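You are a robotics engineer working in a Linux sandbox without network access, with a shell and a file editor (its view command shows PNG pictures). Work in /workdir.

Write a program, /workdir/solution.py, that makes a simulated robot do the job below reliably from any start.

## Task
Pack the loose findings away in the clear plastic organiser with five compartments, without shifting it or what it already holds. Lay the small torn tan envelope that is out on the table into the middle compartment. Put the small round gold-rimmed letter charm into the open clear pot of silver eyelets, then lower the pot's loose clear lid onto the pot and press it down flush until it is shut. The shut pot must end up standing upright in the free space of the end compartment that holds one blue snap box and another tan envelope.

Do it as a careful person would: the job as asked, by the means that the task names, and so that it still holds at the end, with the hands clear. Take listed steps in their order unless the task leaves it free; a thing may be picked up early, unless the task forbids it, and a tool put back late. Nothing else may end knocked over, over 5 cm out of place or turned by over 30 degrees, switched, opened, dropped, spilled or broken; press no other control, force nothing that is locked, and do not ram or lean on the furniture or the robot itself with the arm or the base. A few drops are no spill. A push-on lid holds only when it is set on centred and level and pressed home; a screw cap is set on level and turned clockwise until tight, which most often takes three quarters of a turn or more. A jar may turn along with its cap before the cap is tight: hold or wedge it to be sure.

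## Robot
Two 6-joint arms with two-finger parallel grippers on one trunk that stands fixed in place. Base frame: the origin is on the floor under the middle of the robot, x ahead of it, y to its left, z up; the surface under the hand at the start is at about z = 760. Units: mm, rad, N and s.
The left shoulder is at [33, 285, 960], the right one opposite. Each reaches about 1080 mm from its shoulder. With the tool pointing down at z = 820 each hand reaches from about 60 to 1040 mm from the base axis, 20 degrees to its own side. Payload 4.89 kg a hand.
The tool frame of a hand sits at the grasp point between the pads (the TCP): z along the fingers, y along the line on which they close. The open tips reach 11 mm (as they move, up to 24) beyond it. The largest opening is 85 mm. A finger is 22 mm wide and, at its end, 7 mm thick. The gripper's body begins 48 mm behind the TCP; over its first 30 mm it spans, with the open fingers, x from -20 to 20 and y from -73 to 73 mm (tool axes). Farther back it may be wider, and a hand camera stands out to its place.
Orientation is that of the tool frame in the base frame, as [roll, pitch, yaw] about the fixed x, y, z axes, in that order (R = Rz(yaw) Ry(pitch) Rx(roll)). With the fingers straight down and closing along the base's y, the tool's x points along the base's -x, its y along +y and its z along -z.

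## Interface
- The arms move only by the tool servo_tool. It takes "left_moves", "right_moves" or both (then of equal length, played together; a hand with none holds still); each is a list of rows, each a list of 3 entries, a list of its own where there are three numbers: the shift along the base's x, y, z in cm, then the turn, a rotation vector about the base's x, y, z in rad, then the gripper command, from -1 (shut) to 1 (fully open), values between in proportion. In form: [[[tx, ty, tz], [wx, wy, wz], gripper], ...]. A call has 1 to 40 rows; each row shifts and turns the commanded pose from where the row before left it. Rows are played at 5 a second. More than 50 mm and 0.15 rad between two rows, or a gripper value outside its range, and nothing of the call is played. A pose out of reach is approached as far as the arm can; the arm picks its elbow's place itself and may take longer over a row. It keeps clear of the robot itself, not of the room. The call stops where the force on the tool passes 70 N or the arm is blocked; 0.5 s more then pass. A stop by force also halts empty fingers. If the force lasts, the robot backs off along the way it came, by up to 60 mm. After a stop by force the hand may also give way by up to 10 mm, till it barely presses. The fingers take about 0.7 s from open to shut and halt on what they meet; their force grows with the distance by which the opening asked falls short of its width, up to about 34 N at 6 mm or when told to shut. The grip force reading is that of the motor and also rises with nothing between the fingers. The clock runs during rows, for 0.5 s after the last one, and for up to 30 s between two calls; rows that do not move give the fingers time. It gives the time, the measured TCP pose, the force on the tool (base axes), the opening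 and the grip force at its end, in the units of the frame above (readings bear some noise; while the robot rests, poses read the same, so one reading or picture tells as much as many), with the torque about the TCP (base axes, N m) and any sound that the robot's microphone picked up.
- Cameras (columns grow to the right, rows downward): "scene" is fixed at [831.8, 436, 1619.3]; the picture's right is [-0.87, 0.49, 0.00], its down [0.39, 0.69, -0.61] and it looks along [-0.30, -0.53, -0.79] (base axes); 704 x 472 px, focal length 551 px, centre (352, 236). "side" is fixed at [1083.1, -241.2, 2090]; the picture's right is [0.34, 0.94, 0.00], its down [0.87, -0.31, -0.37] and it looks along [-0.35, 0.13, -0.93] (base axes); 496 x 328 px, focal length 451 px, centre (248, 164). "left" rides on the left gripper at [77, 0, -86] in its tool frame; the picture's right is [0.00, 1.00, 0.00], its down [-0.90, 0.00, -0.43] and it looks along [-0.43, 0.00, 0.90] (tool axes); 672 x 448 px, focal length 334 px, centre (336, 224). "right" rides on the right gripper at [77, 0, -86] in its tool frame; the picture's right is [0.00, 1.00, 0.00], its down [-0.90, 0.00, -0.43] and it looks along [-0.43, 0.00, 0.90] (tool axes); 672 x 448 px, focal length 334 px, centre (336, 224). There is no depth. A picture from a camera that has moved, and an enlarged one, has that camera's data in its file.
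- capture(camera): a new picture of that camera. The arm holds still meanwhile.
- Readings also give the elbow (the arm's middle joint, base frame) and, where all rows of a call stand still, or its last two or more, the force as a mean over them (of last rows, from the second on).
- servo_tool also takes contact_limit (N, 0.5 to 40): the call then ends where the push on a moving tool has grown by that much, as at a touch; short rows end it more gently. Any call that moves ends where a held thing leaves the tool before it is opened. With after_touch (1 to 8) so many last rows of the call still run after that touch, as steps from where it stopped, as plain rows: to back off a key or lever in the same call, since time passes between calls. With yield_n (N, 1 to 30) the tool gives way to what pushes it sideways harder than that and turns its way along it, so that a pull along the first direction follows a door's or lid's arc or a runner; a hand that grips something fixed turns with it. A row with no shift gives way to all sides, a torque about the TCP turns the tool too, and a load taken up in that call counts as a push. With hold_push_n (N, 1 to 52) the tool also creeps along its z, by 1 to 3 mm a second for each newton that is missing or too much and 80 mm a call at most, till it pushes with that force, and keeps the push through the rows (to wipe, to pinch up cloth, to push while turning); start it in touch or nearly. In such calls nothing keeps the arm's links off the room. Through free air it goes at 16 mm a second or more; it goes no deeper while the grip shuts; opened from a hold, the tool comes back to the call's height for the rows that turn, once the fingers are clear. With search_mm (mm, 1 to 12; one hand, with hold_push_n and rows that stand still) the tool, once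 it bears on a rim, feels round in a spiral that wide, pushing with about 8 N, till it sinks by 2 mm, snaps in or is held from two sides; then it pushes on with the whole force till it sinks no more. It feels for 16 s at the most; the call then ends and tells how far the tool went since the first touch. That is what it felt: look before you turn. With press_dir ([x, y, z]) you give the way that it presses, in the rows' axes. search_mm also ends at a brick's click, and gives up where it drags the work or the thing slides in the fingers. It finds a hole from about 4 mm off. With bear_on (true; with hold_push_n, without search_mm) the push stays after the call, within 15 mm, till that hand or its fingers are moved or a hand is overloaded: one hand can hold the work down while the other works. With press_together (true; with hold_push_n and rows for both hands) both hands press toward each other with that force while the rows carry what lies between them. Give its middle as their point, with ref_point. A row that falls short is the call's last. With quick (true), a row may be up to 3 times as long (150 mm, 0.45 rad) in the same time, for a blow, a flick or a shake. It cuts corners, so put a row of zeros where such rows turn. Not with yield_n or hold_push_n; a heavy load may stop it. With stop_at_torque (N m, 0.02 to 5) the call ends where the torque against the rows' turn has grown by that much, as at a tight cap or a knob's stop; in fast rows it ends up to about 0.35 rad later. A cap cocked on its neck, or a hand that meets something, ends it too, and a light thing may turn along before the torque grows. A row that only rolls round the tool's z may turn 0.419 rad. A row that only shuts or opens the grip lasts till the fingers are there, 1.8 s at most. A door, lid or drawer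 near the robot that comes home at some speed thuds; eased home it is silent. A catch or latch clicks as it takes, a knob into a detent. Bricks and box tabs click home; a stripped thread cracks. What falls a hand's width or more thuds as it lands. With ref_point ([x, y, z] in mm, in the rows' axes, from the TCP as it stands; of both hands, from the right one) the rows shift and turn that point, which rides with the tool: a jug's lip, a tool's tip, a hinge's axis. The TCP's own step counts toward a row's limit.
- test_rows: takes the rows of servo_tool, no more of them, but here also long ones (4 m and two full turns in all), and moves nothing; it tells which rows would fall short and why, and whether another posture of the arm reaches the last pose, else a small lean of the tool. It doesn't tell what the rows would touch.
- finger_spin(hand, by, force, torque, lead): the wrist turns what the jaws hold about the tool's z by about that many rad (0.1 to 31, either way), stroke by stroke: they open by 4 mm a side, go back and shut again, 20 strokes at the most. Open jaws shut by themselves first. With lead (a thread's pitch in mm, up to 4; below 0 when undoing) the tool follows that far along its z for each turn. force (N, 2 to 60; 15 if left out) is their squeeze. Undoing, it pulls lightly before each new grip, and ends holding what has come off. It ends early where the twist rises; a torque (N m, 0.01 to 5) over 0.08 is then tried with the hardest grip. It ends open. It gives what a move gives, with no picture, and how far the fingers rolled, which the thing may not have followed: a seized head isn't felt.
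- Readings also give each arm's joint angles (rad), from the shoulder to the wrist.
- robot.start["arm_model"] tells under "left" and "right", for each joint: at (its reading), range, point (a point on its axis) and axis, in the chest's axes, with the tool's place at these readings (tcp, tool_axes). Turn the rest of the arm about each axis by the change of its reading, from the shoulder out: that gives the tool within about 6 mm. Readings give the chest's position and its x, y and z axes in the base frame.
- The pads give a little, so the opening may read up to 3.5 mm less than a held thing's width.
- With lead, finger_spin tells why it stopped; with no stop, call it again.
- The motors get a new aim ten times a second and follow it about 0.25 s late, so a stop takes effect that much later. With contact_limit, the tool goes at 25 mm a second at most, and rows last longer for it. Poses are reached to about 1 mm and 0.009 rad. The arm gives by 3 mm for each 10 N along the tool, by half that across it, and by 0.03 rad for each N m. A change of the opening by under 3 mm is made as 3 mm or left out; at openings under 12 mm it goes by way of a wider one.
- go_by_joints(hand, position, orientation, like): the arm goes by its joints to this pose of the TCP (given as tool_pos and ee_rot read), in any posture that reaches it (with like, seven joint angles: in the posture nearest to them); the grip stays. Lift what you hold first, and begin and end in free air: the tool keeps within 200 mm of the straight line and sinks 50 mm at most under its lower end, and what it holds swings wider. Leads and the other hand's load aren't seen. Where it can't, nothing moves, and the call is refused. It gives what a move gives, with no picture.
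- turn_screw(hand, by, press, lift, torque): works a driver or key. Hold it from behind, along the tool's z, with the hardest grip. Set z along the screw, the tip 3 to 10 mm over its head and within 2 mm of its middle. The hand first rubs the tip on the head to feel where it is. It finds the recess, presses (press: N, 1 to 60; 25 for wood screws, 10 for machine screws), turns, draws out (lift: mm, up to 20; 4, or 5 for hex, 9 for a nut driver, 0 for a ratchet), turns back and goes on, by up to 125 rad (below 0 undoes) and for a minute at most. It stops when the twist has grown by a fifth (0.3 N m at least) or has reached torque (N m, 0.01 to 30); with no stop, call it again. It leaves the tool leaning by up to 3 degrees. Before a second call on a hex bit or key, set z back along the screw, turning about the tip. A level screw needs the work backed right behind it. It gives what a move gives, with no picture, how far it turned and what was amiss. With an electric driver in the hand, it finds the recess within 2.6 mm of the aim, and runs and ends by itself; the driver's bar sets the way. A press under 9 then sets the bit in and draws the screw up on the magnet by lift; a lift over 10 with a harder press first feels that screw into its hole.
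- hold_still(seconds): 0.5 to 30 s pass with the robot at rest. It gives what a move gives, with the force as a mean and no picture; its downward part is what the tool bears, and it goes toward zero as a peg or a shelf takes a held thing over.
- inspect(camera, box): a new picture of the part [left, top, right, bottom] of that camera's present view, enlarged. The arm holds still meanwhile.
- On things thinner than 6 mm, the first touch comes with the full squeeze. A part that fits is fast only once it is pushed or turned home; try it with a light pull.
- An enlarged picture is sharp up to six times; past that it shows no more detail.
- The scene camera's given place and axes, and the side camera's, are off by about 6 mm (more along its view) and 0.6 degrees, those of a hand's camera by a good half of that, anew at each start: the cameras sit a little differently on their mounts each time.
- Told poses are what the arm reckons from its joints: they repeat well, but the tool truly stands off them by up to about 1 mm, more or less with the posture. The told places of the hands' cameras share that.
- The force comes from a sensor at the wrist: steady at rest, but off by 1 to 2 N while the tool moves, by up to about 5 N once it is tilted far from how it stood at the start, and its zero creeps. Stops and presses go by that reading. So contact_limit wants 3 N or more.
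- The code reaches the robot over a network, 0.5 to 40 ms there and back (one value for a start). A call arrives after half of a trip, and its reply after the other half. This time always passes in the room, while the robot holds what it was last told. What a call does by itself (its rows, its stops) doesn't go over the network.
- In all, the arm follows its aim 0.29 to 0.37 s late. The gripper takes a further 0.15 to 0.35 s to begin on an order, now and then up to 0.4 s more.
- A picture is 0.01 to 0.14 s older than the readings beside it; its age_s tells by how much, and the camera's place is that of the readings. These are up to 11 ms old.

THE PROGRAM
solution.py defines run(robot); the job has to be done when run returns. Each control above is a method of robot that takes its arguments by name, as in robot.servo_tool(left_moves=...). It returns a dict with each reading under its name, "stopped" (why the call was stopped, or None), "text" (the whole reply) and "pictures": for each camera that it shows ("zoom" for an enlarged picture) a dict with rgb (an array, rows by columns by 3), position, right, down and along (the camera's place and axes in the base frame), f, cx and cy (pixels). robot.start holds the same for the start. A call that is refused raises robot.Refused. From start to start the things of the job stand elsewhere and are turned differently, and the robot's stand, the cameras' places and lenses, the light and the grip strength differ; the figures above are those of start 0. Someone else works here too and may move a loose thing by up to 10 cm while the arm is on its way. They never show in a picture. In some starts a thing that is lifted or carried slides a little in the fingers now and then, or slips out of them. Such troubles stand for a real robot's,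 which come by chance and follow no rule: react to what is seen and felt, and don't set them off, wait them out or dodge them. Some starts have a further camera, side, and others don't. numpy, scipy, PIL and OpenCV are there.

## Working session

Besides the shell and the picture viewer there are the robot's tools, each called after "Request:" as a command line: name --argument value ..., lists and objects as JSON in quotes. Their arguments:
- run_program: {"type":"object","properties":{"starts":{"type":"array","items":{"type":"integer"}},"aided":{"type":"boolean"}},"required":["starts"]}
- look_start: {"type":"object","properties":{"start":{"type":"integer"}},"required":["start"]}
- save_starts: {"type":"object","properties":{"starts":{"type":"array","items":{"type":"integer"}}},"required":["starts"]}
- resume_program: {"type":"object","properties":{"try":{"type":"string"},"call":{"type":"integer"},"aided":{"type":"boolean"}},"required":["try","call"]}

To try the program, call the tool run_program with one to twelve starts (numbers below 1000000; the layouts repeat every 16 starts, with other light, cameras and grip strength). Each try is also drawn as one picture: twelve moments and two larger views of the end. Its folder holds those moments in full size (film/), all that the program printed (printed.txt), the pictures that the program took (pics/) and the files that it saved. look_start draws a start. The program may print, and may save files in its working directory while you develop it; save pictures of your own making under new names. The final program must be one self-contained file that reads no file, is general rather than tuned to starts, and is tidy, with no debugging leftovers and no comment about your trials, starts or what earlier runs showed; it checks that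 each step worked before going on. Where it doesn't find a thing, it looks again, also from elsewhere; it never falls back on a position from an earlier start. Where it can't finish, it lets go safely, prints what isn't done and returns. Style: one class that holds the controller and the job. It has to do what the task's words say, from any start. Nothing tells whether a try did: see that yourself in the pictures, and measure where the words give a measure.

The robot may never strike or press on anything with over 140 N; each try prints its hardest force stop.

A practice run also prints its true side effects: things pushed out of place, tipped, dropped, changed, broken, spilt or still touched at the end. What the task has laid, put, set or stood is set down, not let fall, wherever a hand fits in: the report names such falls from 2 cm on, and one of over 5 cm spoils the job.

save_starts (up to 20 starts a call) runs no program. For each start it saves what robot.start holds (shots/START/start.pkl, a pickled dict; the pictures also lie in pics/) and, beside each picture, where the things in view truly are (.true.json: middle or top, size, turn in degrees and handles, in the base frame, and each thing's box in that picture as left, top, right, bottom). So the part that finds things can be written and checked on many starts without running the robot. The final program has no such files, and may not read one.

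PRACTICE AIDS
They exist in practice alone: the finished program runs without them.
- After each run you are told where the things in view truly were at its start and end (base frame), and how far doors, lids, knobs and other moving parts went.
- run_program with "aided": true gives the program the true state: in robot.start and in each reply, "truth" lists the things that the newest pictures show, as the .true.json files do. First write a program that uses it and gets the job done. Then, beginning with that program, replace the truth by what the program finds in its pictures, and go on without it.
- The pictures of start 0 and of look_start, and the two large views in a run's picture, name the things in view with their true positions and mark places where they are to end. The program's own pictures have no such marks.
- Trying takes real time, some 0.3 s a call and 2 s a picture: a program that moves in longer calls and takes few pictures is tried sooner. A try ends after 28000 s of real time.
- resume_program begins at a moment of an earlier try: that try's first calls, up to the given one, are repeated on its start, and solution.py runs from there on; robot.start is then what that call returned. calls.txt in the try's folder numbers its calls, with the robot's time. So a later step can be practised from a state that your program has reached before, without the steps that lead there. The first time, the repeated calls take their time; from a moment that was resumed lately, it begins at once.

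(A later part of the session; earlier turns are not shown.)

```bash
cd /workdir && wc -l dev/main.py && head -c 5000 runs/015_start0/log.txt
```

```text
862 dev/main.py
14s spot_organiser -> (0.10 [456.30 -204.10 2.79])
14s spot_organiser -> (0.08 [482.30 -141.30 2.09])
14s spot_organiser -> (0.10 [836.20 -366.10 1.05])
14s spot_organiser -> (0.42 [818.20 -53.30 0.000])
14s spot_organiser -> (0.13 [461.60 7.40 2.62])
14s spot_organiser -> (0.07 [483.60 492.20 2.44])
14s spot_organiser -> (0.42 [821.20 -54.40 0.000])
14s spot_organiser -> (0.09 [769.20 522.40 -1.05])
14s survey -> None [821.20 -54.40 0.000] (envelope ([643.20 201.40] [788.20 520.40])) (charm ([665.20 -409.10] [624.20 190.40] [469.60 468.20])) (lid ([648.30 -33.30])) (pot ([655.20 -106.30] [850.20 -474.10]))
35s jaws 85 -> None [737.40 170.00] 1141.51 w 85.30 0.10 F 0.50 
38s spot_organiser -> (0.52 [819.20 -52.40 0.000])
61s calibrate -> None left [2.21 -0.94 5.34 0.002 -0.006 0.000] [818.99 -52.09 -0.006]
65s best_spot envelope [643.20 201.40] 765.00 32 -> ([642.92 201.62] 0.92)
65s fit_envelope [642.92 201.62] 765.00 -> ([641.42 206.12 1.57] 0.92)
65s locate envelope left [835.70 45.60] -> ([641.42 206.12 1.57] .)
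65s best_yaw envelope [641.42 206.12 1.57] -> 0.00
67s jaws 60 -> None [692.50 201.10] 836.70 w 60.50 0.00 F 0.50 
76s shift 10 -> True [641.50 206.30] 760.10 w 60.50 1.10 F 1.60 
77s shift -> False [641.60 206.50] 762.30 w 60.50 0.10 F 0.90 
79s jaws 43 -> None [641.60 206.40] 760.11 w 45.90 11.60 F 2.90 
81s pick envelope [641.42 206.12 1.57] 0.00 -> None
88s fit_envelope [833.40 47.20] 824.41 -> ([831.90 48.70 0.000] 0.78)
94s jaws 51.90 -> None [833.30 47.60] 770.70 w 52.10 0.00 F 1.50 
96s release 6 -> None
97s best_spot envelope [834.08 47.82] 770.00 40 -> ([826.15 46.01] 0.94)
97s fit_envelope [826.15 46.01] 770.00 -> ([831.15 47.51 -0.070] 0.92)
97s envelope_in_bay -> True
104s jaws 85 -> None [420.00 -450.20] 1089.31 w 85.30 0.10 F -0.60 
107s spot_organiser -> (0.52 [814.93 -50.21 -0.006])
131s calibrate -> None right [-2.75 4.35 -9.65 0.002 0.006 -0.004] [819.95 -51.11 0.002]
133s best_spot pot [655.20 -106.30] 771.00 32 -> ([654.18 -102.55] 1.39)
133s fit_rings [654.18 -102.55 789.00] 4 3 -> ([654.34 -99.45 788.33 0.000 0.000] 0.08)
133s fit_rings [654.18 -102.55 786.70] 4 2 -> ([651.14 -98.44 786.70 0.000 0.000] 0.14)
137s best_spot pot [850.20 -474.10] 771.00 32 -> ([853.91 -481.05] 0.49)
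137s fit_rings [853.91 -481.05 789.00] 4 3 -> ([850.72 -483.53 789.65 0.000 0.000] 0.04)
137s fit_rings [853.91 -481.05 786.70] 4 2 -> ([851.91 -484.82 786.70 0.000 0.000] 0.08)
150s survey -> None [818.99 -52.09 -0.006] (envelope ([788.20 514.40])) (charm ([665.70 -414.80] [469.50 457.50])) (lid ([651.70 -31.00])) (pot ([655.70 -97.00] [853.70 -479.80]))
163s best_spot pot [655.70 -97.00] 771.00 32 -> ([654.61 -102.45] 1.46)
163s fit_rings [654.61 -102.45 789.00] 4 3 -> ([657.00 -101.10 789.64 0.000 0.000] 0.06)
163s fit_rings [654.61 -102.45 786.70] 4 2 -> ([657.22 -97.60 786.70 0.000 0.000] 0.13)
166s best_spot pot [853.70 -479.80] 771.00 32 -> ([854.02 -481.15] 0.51)
166s fit_rings [854.02 -481.15 789.00] 4 3 -> ([848.64 -484.65 789.81 0.000 0.000] 0.05)
166s fit_rings [854.02 -481.15 786.70] 4 2 -> ([852.15 -485.64 786.70 0.000 0.000] 0.09)
179s survey -> None [818.99 -52.09 -0.006] (envelope ([456.20 548.60] [787.70 512.00] [455.10 -513.80])) (charm ([664.70 -414.70] [464.10 -549.80] [465.20 594.60])) (lid ([650.70 -26.90])) (pot ([647.70 -117.90] [843.70 -495.70] [856.70 657.00]))
193s best_spot pot [647.70 -117.90] 771.00 32 -> ([653.36 -108.48] 1.43)
195s best_spot pot [653.36 -108.48] 771.00 32 -> ([653.79 -102.58] 1.50)
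195s fit_rings [653.79 -102.58 789.00] 4 3 -> ([656.89 -102.53 788.34 0.000 0.000] 0.06)
195s fit_rings [653.79 -102.58 786.70] 4 2 -> ([657.46 -99.05 786.70 0.000 0.000] 0.14)
198s best_spot pot [843.70 -495.70] 771.00 32 -> ([853.46 -481.64] 0.54)
199s best_spot pot [853.46 -481.64] 771.00 32 -> ([853.82 -481.54] 0.51)
199s fit_rings [853.82 -481.54 789.00] 4 3 -> ([851.21 -480.51 773.62 0.000 0.000] 0.06)
199s fit_rings [853.82 -481.54 786.70] 4 2 -> ([852.14 -485.94 786.70 0.000 0.000] 0.09)
206s best_spot pot [856.70 657.00] 771.00 32 -> ([868.33 662.03] 0.70)
208s best_spot pot [868.33 662.03] 771.00 32 -> ([867.44 660.97] 0.71)
208s fit_rings [867.44 660.97 789.00] 4 3 -> ([871.20 662.30 787.46 0.000 0.000] 0.04)
208s fit_rings [867.44 660.97 786.70] 4 2 -> ([869.77 663.49 786.70 0.000 0.000] 0.09)
208s locate RAISED RuntimeError('the pot is nowhere to be seen')
208s charm_in_pot RAISED RuntimeError('the pot is nowhere to be seen')
217s best_spot pot [647.70 -117.90] 771.00 32 -> ([655.34 -99.62] 1.41)
218s best_spot pot [655.34 -99.62] 771.00 32 -> ([651.21 -110.33] 1.45)
219s best_spot pot [651.21 -110.33] 771.00 32 -> ([654.81 -100.03] 1.39)
222s best_spot pot [843.70 -495.70] 771.00 32 -> ([853.77 -481.74] 0.50)
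223s best_spot pot [853.77 -481.74] 771.00 32 -> ([853.92 -481.49] 0.49)
223s fit_rings [853.92 -481.49 789.00] 4 3 -> ([851.17 -485.11 782.07 0.000 0.000] 0.04)
223s fit_rings [853.92 -481.49 786.70] 4 2 -> ([852.23 -485.76 786.70 0.000 0.000] 0.09)
2
```

```bash
cd /workdir && cat dev/main.py | sed -n 1,420p
```

```text
"""Packs the loose findings into the clear organiser.

The hand cameras find everything. Each is first calibrated on the printed top of the snap box
in the end compartment. Units are mm, rad and N; a "place" is [x, y, heading] in the base frame.
"""
import math
from collections import namedtuple

import cv2
import numpy as np
from scipy import ndimage
from scipy.optimize import least_squares, minimize
from scipy.spatial.transform import Rotation

SIDE = {'left': 1, 'right': -1}
REACH = 870.0                 # from an arm's first axis, with the tool pointing down
MAX_YAW = 2.0
TRIES = 5

TABLE = 760.0
CARRY = TABLE + 38            # underside of a load: above the pot, yet low
CLEAR = TABLE + 85            # empty fingertips: above all that is near

# The organiser's frame has its origin on the snap box in the end compartment, where the white
# line of its print meets its front edge; x runs along the compartment, y toward the others.
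BOX_TOP = TABLE + 23.4
WALL_TOP = TABLE + 52.4
FLOOR = TABLE + 2
FRONT_WALL = -48.4            # inner face
END_BAY = -8.6
MIDDLE_BAY = np.array([14.5, 100.0])
FOOTPRINT = np.array([[-51.0, -39.0], [260.0, 239.0]])   # with the open lid behind it
PRINT = (('navy', 1, 52, -35, -1), ('red', 1, 52, 1, 12), ('tan', 62, 95, -30, 8),
         ('bare', -35, -14, -30, 10), ('navy', -40, 5, 25, 55), ('navy', 30, 85, 25, 55),
         ('red', -40, 85, 57, 68), ('tan', -28, -2, 28, 52))

POT_RIM, POT_RADIUS = 26.7, 22.5
SHUT_HEIGHT, LID_HEIGHT, LID_RADIUS = 29.0, 5.0, 24.0
# Bright edges of the clear parts: radius, and height from the part's top.
LID_RINGS = ((19.15, -0.2), (20.97, -0.2), (23.5, -0.7), (23.6, -5.0))
RIM_RING = ((21.85, 0.0),)
COLLAR_RING = ((22.7, -7.5),)
TAB_OUTLINE = np.array([(20.5, -16), (27.1, -12.5), (28.8, -1.9), (29.4, 7.2), (21, 13.4)])
ENVELOPE_OUTLINE = np.array([(-23.3, 23), (-8, 23.3), (-7, 11.6), (23.6, 13.4), (23.9, -16.3),
                             (-7, -15), (-7, -18), (-24.2, -23)])

# seen_at: height of its look from above; likeness: least score of a candidate; opening, width,
# squeeze: the jaws before, on and past it; hang: how far it reaches below the fingertips.
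Thing = namedtuple('Thing', 'seen_at likeness opening width squeeze hang')
THINGS = {'envelope': Thing(5, 0.35, 60, 46, 43, 0),
          'charm': Thing(3, 0.06, 28, 19, 15, 0),
          'lid': Thing(3, 0.2, 58, 48, 46, 0),
          'pot': Thing(11, 0.25, 58, 48, 46, 23)}


class Packer:
    """The controller and the job. A step that goes wrong raises RuntimeError and is tried anew."""

    def __init__(self, robot):
        self.robot = robot
        self.state = robot.start
        self.lens, self.shoulder = {}, {}
        for hand in SIDE:
            position, turn = self.pose(hand)
            pic = self.mounted(robot.start['pictures'][hand], np.zeros(6))
            self.lens[hand] = dict(pic, origin=turn.inv().apply(pic['origin'] - position),
                                   axes=turn.inv().as_matrix() @ pic['axes'])
            axis = np.add(robot.start['arm_model'][hand]['point'][0], robot.start['chest position'])
            self.shoulder[hand] = axis[:2]
        self.opening = {hand: 85.0 for hand in SIDE}
        self.lean = {hand: Rotation.identity() for hand in SIDE}
        self.mount = {}           # hand: how its camera sits off the told place
        self.frames = {}          # hand: the organiser's frame as that arm measures it
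        self.frame = None
        self.hand = None          # the hand at work
        self.load = None          # what it holds
        self.source = None        # where that was picked up
        self.places = {}          # thing: where it was last seen
        self.hints = {kind: [] for kind in THINGS}
        self.snapped = False

    # ------------------------------------------------------------------ geometry

    @staticmethod
    def spin(angle):
        return np.array([[math.cos(angle), -math.sin(angle)], [math.sin(angle), math.cos(angle)]])

    @staticmethod
    def wrap(angle, period=2 * math.pi):
        return (angle + period / 2) % period - period / 2

    @staticmethod
    def tip_reach(width):
        """How far the fingertips stand out beyond the TCP at this opening."""
        return math.sqrt(57.5 ** 2 - (width / 2 - 5.5) ** 2) - 33.3

    @staticmethod
    def peak(profile):
        """Fractional index and height of a profile's maximum."""
        i = int(np.clip(np.argmax(profile), 1, len(profile) - 2))
        a, b, c = profile[i - 1:i + 2]
        return i + float(np.clip(0.5 * (a - c) / min(a - 2 * b + c, -1e-9), -1, 1)), b

    def from_organiser(self, local):
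        return self.frame[:2] + np.asarray(local, float) @ self.spin(self.frame[2]).T

    def to_organiser(self, xy):
        return (np.asarray(xy)[..., :2] - self.frame[:2]) @ self.spin(self.frame[2])

    def room(self, xy):
        """Distance of points from the organiser."""
        local = self.to_organiser(xy)
        return np.linalg.norm(local - np.clip(local, *FOOTPRINT), axis=-1)

    # ------------------------------------------------------------------ motion

    def pose(self, hand=None):
        hand = hand or self.hand
        return (np.array(self.state[hand + '_tool_pos'], float),
                Rotation.from_euler('xyz', self.state[hand + '_ee_rot']))

    def xy(self):
        return self.pose()[0][:2]

    def yaw(self):
        ahead = self.pose()[1].apply([-1, 0, 0])
        return math.atan2(ahead[1], ahead[0])

    def width(self):
        return self.state[self.hand + '_width']

    def tips(self):
        return self.pose()[0][2] - self.tip_reach(self.width())

    def play(self, rows, **options):
        """Plays rows of [shift, turn]; tells whether a touch ended them."""
        command = float(np.clip(self.opening[self.hand] / 42.5 - 1, -1, 1))
        rows = [[[float(v) / 10 for v in shift], [float(v) for v in turn], command]
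                for shift, turn in rows]
        stopped = None
        while rows and not stopped:
            self.state = self.robot.servo_tool(**{self.hand + '_moves': rows[:40]}, **options)
            self.snapped |= 'snap' in self.state['text']
            stopped = self.state['stopped']
            rows = [] if 'out of reach' in self.state['text'] else rows[40:]
        if self.load and self.state[self.hand + '_finger_force'] < 3:
            kind, self.load = self.load, None
            self.places[kind] = np.r_[self.xy(), 0]
            raise RuntimeError(f'the {kind} slipped out of the fingers')
        if stopped and ('contact_limit' not in options or 'force' not in stopped):
            raise RuntimeError(stopped)
        return bool(stopped)

    def move(self, xy=None, tips=None, yaw=None, step=None, **options):
        """Goes straight to a place, a height of the fingertips and a yaw, the tool pointing down."""
        position, turn = self.pose()
        shift = np.r_[np.zeros(2) if xy is None else np.asarray(xy)[:2] - position[:2],
                      0 if tips is None else tips - self.tips()]
        start = self.yaw()
        end = start if yaw is None else yaw
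        count = max(1, math.ceil(np.linalg.norm(shift) / (step or (22 if self.load else 45))),
                    math.ceil(abs(end - start) / 0.11))
        if self.downward(start).inv().__mul__(turn).magnitude() > 0.03:
            count = max(count, 12)
        residual = (turn * self.downward(start).inv()).as_rotvec()
        rows = []
        for k in range(1, count + 1):
            aim = (Rotation.from_rotvec(residual * (1 - k / count))
                   * self.downward(start + (end - start) * k / count))
            rows.append((shift / count, (aim * turn.inv()).as_rotvec()))
            turn = aim
        return self.play(rows + [(np.zeros(3), np.zeros(3))], **options)

    def downward(self, yaw):
        return self.lean[self.hand] * Rotation.from_euler('yz', [math.pi, yaw])

    def shift(self, by, count=1, **options):
        rows = [(np.asarray(by, float) / count, np.zeros(3))] * count
        return self.play(rows + [(np.zeros(3), np.zeros(3))], **options)

    def settle(self, xy, slack, heading=0.0):
        """Nudges the hand until it reads within slack (along, across the heading) of xy."""
        for k in range(16):
            miss = (xy - self.xy()) @ self.spin(heading)
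            if (abs(miss) <= slack).all():
                return
            dither = 0.4 * np.array([0, (-1) ** (k // 2)]) * (slack[1] > slack[0])
            self.shift([*self.spin(heading) @ (0.6 * miss + dither), 0])

    def jaws(self, opening):
        self.opening[self.hand] = opening
        self.play([(np.zeros(3), np.zeros(3))] * 3)

    def travel(self, xy, tips, yaw):
        """Goes anywhere: empty over everything, with a load low and round the organiser."""
        xy = np.asarray(xy)[:2]
        level, route = CLEAR, [xy]
        if self.load:
            hang, need = THINGS[self.load].hang, THINGS[self.load].width / 2 + 17
            level = WALL_TOP + 8 + hang
            low, high = FOOTPRINT[0] - need - 8, FOOTPRINT[1] + need + 8
            near, far = self.from_organiser(low), self.from_organiser([low[0], high[1]])
            for corners in ([], [near], [far], [near, far], [far, near]):
                points = [self.xy(), *corners, xy]
                if all(self.room(np.linspace(a, b, 60)).min() >= need for a, b in zip(points, points[1:])):
                    level, route = CARRY + hang, points[1:]
                    break
        if self.tips() < level - 2:
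            self.move(tips=level)
        for point in route:
            self.move(point, max(tips, level), yaw)
        if tips < level - 2:
            self.move(tips=tips)

    def use(self, hand):
        """Makes this the hand at work, with the other one out of its way."""
        if hand == self.hand:
            return
        self.hand = next(other for other in SIDE if other != hand)
        self.park()
        self.hand = hand
        self.frame = self.frames.get(hand, self.frame)

    def park(self):
        self.travel([420, 450 * SIDE[self.hand]], TABLE + 330, 0)

    def choose_hand(self, usual, *spots):
        """Takes the usual hand, or the other where only that one reaches all spots."""
        far = {hand: max(np.linalg.norm(spot[:2] - self.shoulder[hand]) for spot in spots)
               for hand in SIDE}
        self.use(usual if far[usual] <= REACH else min(far, key=far.get))
        if self.hand not in self.mount:
            self.calibrate()

    # ------------------------------------------------------------------ pictures

    @staticmethod
    def mounted(pic, mount):
        """The picture with its camera's true place and axes."""
        u, _, v = np.linalg.svd(np.stack([pic['right'], pic['down'], pic['along']], axis=1))
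        return dict(pic, origin=pic['position'] + u @ v @ mount[:3],
                    axes=u @ v @ Rotation.from_rotvec(mount[3:]).as_matrix())

    @staticmethod
    def project(pic, points):
        seen = (np.asarray(points, float) - pic['origin']) @ pic['axes']
        return seen[..., :2] / np.maximum(seen[..., 2:], 1) * pic['f'] + [pic['cx'] - 0.5, pic['cy'] - 0.5]

    @staticmethod
    def on_level(pic, pixels, z):
        flat = (pixels - [pic['cx'] - 0.5, pic['cy'] - 0.5]) / pic['f']
        rays = np.c_[flat, np.ones(len(flat))] @ pic['axes'].T
        return (pic['origin'] + rays * (z - pic['origin'][2]) / rays[:, 2:])[:, :2]

    def picture(self, xy, z, half):
        """An enlarged picture, by the hand at work, of a level patch round xy."""
        position, turn = self.pose()
        lens = self.lens[self.hand]
        corners = np.array([[-1, -1], [-1, 1], [1, -1], [1, 1]]) * half @ self.spin(self.yaw()).T + xy[:2]
        pixels = self.project(lens, turn.inv().apply(np.c_[corners, [z] * 4] - position))
        whole = np.array(lens['rgb'].shape[1::-1])
        low, high = np.clip(pixels.min(0), 0, whole), np.clip(pixels.max(0), 0, whole)
        size = whole * np.clip(math.ceil(((high - low) / whole).max() * 56) / 56, 0.25, 1)
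        corner = np.clip((low + high - size) / 2, 0, whole - size).astype(int)
        box = [int(round(v)) for v in (*corner, *(corner + size))]
        pic = self.robot.inspect(camera=self.hand, box=box)['pictures']['zoom']
        return self.mounted(pic, self.mount.get(self.hand, np.zeros(6)))

    def look_down(self, xy, z, half, yaw, ahead=28, tips=CLEAR):
        """Brings the camera nearly straight above xy and takes its picture."""
        if self.load:
            tips = CARRY + THINGS[self.load].hang
        self.travel(self.lookout(xy, yaw, ahead), tips, yaw)
        return self.picture(xy, z, half)

    def lookout(self, xy, yaw, ahead=28):
        return xy[:2] + self.spin(yaw) @ [self.lens[self.hand]['origin'][0] - ahead, 0]

    def plan(self, pic, xy, z, half, scale=1.0, yaw=0.0):
        """The picture as a map of level z, rows along the yaw: colours, places, what is in view."""
        along, across = (np.arange(-h, h + 1e-6, 1 / scale) for h in np.broadcast_to(half, 2).round())
        grid = np.stack(np.meshgrid(along, across, indexing='ij'), -1) @ self.spin(yaw).T + xy[:2]
        pixels = self.project(pic, np.dstack([grid, np.full(grid.shape[:2], z)])).astype(np.float32)
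        rgb = pic['rgb'].astype(np.float32) + 4
        shrink = pic['f'] / np.linalg.norm(np.r_[xy[:2], z] - pic['origin']) / scale
        if shrink > 1.2:
            rgb = cv2.GaussianBlur(rgb, (0, 0), 0.4 * shrink)
        colours = cv2.remap(rgb, pixels, None, cv2.INTER_LINEAR, borderMode=cv2.BORDER_REPLICATE)
        in_view = ((pixels >= 0) & (pixels <= np.array(rgb.shape[1::-1]) - 1)).all(-1)
        some = rgb[::4, ::4].reshape(-1, 3)
        tint = np.ptp(some, axis=1) / some.max(1)
        return colours / np.median(some[tint <= np.median(tint)], axis=0), grid, in_view

    # ------------------------------------------------------------------ recognising things

    @staticmethod
    def warmth(colours):
        return (colours[..., 0] - colours[..., 2]) / (colours[..., 0] + colours[..., 2])

    def tan(self, colours):
        red, green, _ = np.moveaxis(colours, -1, 0)
        return np.clip((self.warmth(colours) - 0.12) / 0.15, 0, 1) * (green > 0.5 * red)

    @staticmethod
    def sectors(values, inner, outer, count=8):
        """For every pixel, the means over the sectors of a ring round it, in rising order."""
        y, x = np.mgrid[-int(outer):int(outer) + 1, -int(outer):int(outer) + 1]
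        ring = (np.hypot(x, y) >= inner) & (np.hypot(x, y) <= outer)
        part = ((np.arctan2(y, x) / (2 * math.pi) + 0.5) * count).astype(int) % count
        kernels = [(ring & (part == k)).astype(np.float32) for k in range(count)]
        return np.stack([cv2.filter2D(values.astype(np.float32), -1, k / k.sum()) for k in kernels])

    def likeness(self, kind, colours):
        """How much the surroundings of each pixel of a map (1 px a mm) look like the thing."""
        sectors = self.sectors
        if kind == 'envelope':            # a tan patch of its size with little tan round it
            tan = self.tan(colours)
            around = np.sort(sectors(tan, 31, 36), axis=0)
            return sectors(tan, 0, 15).min(0) - around[3] - 0.5 * around.mean(0)
        if kind == 'charm':               # a closed golden ring
            warm = np.clip(self.warmth(colours), 0, 0.3)
            ring = np.sort(sectors(warm, 6.5, 9.5) - sectors(warm, 12.5, 16), axis=0)[1]
            return 5 * ring - sectors(warm, 0, 3, 1)[0]
        grey = np.log(colours.mean(-1))
        rough = np.minimum(abs(grey - cv2.GaussianBlur(grey, (0, 0), 2)), 0.15)
        if kind == 'lid':                 # a pale ring with the bare table inside
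            beside = np.maximum(sectors(grey, 9, 16), sectors(grey, 27, 31))
            ring = np.sort(sectors(grey, 19.5, 24) - beside, axis=0)[1]
            return 10 * (ring - sectors(rough, 0, 14, 1)[0])
        tint = np.maximum(np.ptp(colours, axis=-1) / colours.max(-1) - 0.12, 0)
        glitter = np.sort(sectors(rough, 12, 17), axis=0)[:3].mean(0)   # a colourless, glittering disc
        return (15 * (glitter - np.sort(sectors(rough, 27, 33), axis=0)[4])
                - 3 * np.sort(sectors(tint, 0, 18), axis=0)[3])

    def best_spot(self, pic, kind, xy, z, within):
        """Middle and score of what looks most like the thing near xy."""
        colours, grid, _ = self.plan(pic, xy, z, within + 37)
        score = np.where(np.linalg.norm(grid - xy[:2], axis=-1) <= within, self.likeness(kind, colours), -1)
        top = np.unravel_index(np.argmax(score), score.shape)
        weight = np.maximum(score - score[top] + max(0.5 * score[top], 0.01), 0)
        weight *= np.linalg.norm(grid - grid[top], axis=-1) < 9
        return np.tensordot(weight, grid, 2) / weight.sum(), score[top]

    def fit_envelope(self, pic, xy, z):
        """Place of the envelope, heading from its flap to its body, and how well its outline fits."""
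        colours, grid, _ = self.plan(pic, xy, z, 56, 2)
        tan, found = self.tan(colours).astype(np.float32), []
        for heading in np.radians(np.arange(-180, 180, 2)):
            outline = (ENVELOPE_OUTLINE @ self.spin(heading).T)[:, ::-1] * 2 + 80
            inside = cv2.fillPoly(np.zeros((161, 161), np.uint8), [np.int32(outline * 16)], 1, shift=4)
            band = cv2.dilate(inside, cv2.getStructuringElement(cv2.MORPH_ELLIPSE, (21, 21))) - inside
            score = cv2.matchTemplate(tan, np.float32(inside / inside.sum() - band / band.sum()), cv2.TM_CCORR)
            row, column = np.unravel_index(np.argmax(score), score.shape)
            found.append((score[row, column], *grid[row + 80, column + 80], heading))
        score, *place = max(found)
        return np.array(place), score

    def line_picture(self, pic, point, blur):
        per_mm = pic['f'] / np.linalg.norm(point[:3] - pic['origin'])
        return cv2.GaussianBlur(np.log(pic['rgb'].astype(np.float32).mean(-1) + 4), (0, 0), blur * per_mm)

    def line_score(self, pic, grey, points, pose):
        """How much brighter points of a part are than the two sides; pose is x, y, z and two slopes."""
        tilt = Rotation.from_rotvec([pose[4], -pose[3], 0]).as_matrix()
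        pixels = self.project(pic, points @ tilt.T + pose[:3])
        inner, middle, outer = ndimage.map_coordinates(grey, [pixels[..., 1], pixels[..., 0]],
                                                       order=1, mode='nearest')
        return np.tanh((middle - (inner + outer) / 2) / 0.15).mean()

    @staticmethod
    def ring_points(rings, count=120):
        angle = np.linspace(0, 2 * math.pi, count, endpoint=False)
        way = np.c_[np.cos(angle), np.sin(angle), np.zeros(count)]
        return np.array([np.vstack([way * (r + side) + [0, 0, z] for r, z in rings]) for side in (-0.9, 0, 0.9)])

    def fit_rings(self, pic, rings, guess, within, free, variants=((0, 0, 0),)):
        """Pose and score of a clear round part; the first `free` entries of the pose are fitted."""
        start = np.r_[guess[:3], 0, 0]
        soft, sharp = (self.line_picture(pic, start, blur) for blur in (0.35, 0.2))
        few, many = self.ring_points(rings, 36), self.ring_points(rings)
        steps = np.arange(-within, within + 0.01, 0.7)
        trials = [start + [x, y, *variant] for x in steps for y in steps for variant in variants]
        trials.sort(key=lambda pose: -self.line_score(pic, soft, few, pose))
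        unit, fits = np.diag([1, 1, 1, 0.04, 0.04])[:free], []
        simplex = np.vstack([np.zeros(free), 0.5 * np.eye(free)])
        for trial in trials[:8]:
            fit = minimize(lambda v: -self.line_score(pic, sharp, many, trial + v @ unit), simplex[0],
                           method='Nelder-Mead', options=dict(initial_simplex=simplex, xatol=0.02, fatol=1e-4))
            fits.append((trial + fit.x @ unit, -fit.fun))
        return max(fits, key=lambda fit: fit[1])

    def tab_heading(self, pic, lid):
        outline = np.vstack([np.linspace(a, b, 10) for a, b in zip(TAB_OUTLINE, TAB_OUTLINE[1:])])
        grey = self.line_picture(pic, lid, 0.4)
        headings, scores = np.radians(np.arange(-180, 180, 2)), []
        for heading in headings:
            points = np.array([np.c_[outline @ self.spin(heading).T * grow, np.full(len(outline), -0.7)]
                               for grow in (0.95, 1, 1.05)])
            scores.append(self.line_score(pic, grey, points, lid))
        return headings[np.argmax(ndimage.gaussian_filter1d(np.array(scores), 1.5, mode='wrap'))]

    def recognise(self, pic, kind, xy):
        """The exact place of the thing if the close picture shows it at xy, else None."""
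        if kind == 'envelope':
            place, score = self.fit_envelope(pic, xy, TABLE + THINGS[kind].seen_at)
            return place if score > 0.7 else None
        if kind == 'charm':
            middle, score = self.best_spot(pic, kind, xy, TABLE + THINGS[kind].seen_at, 5)
            return np.r_[middle, 0] if score > 0.3 else None
        top = TABLE + (LID_HEIGHT if kind == 'lid' else SHUT_HEIGHT)
        lid, score = self.fit_rings(pic, LID_RINGS, np.r_[xy[:2], top], 4, 3)
        if score > 0.4:
            return np.r_[lid[:2], self.tab_heading(pic, lid)]
        if kind == 'pot':
            rim, score = self.fit_rings(pic, RIM_RING, np.r_[xy[:2], TABLE + POT_RIM], 4, 2)
            if score > 0.45:
                return np.r_[rim[:2], math.nan]       # open: no tab to give it a heading
        return None

    # ------------------------------------------------------------------ the organiser
```

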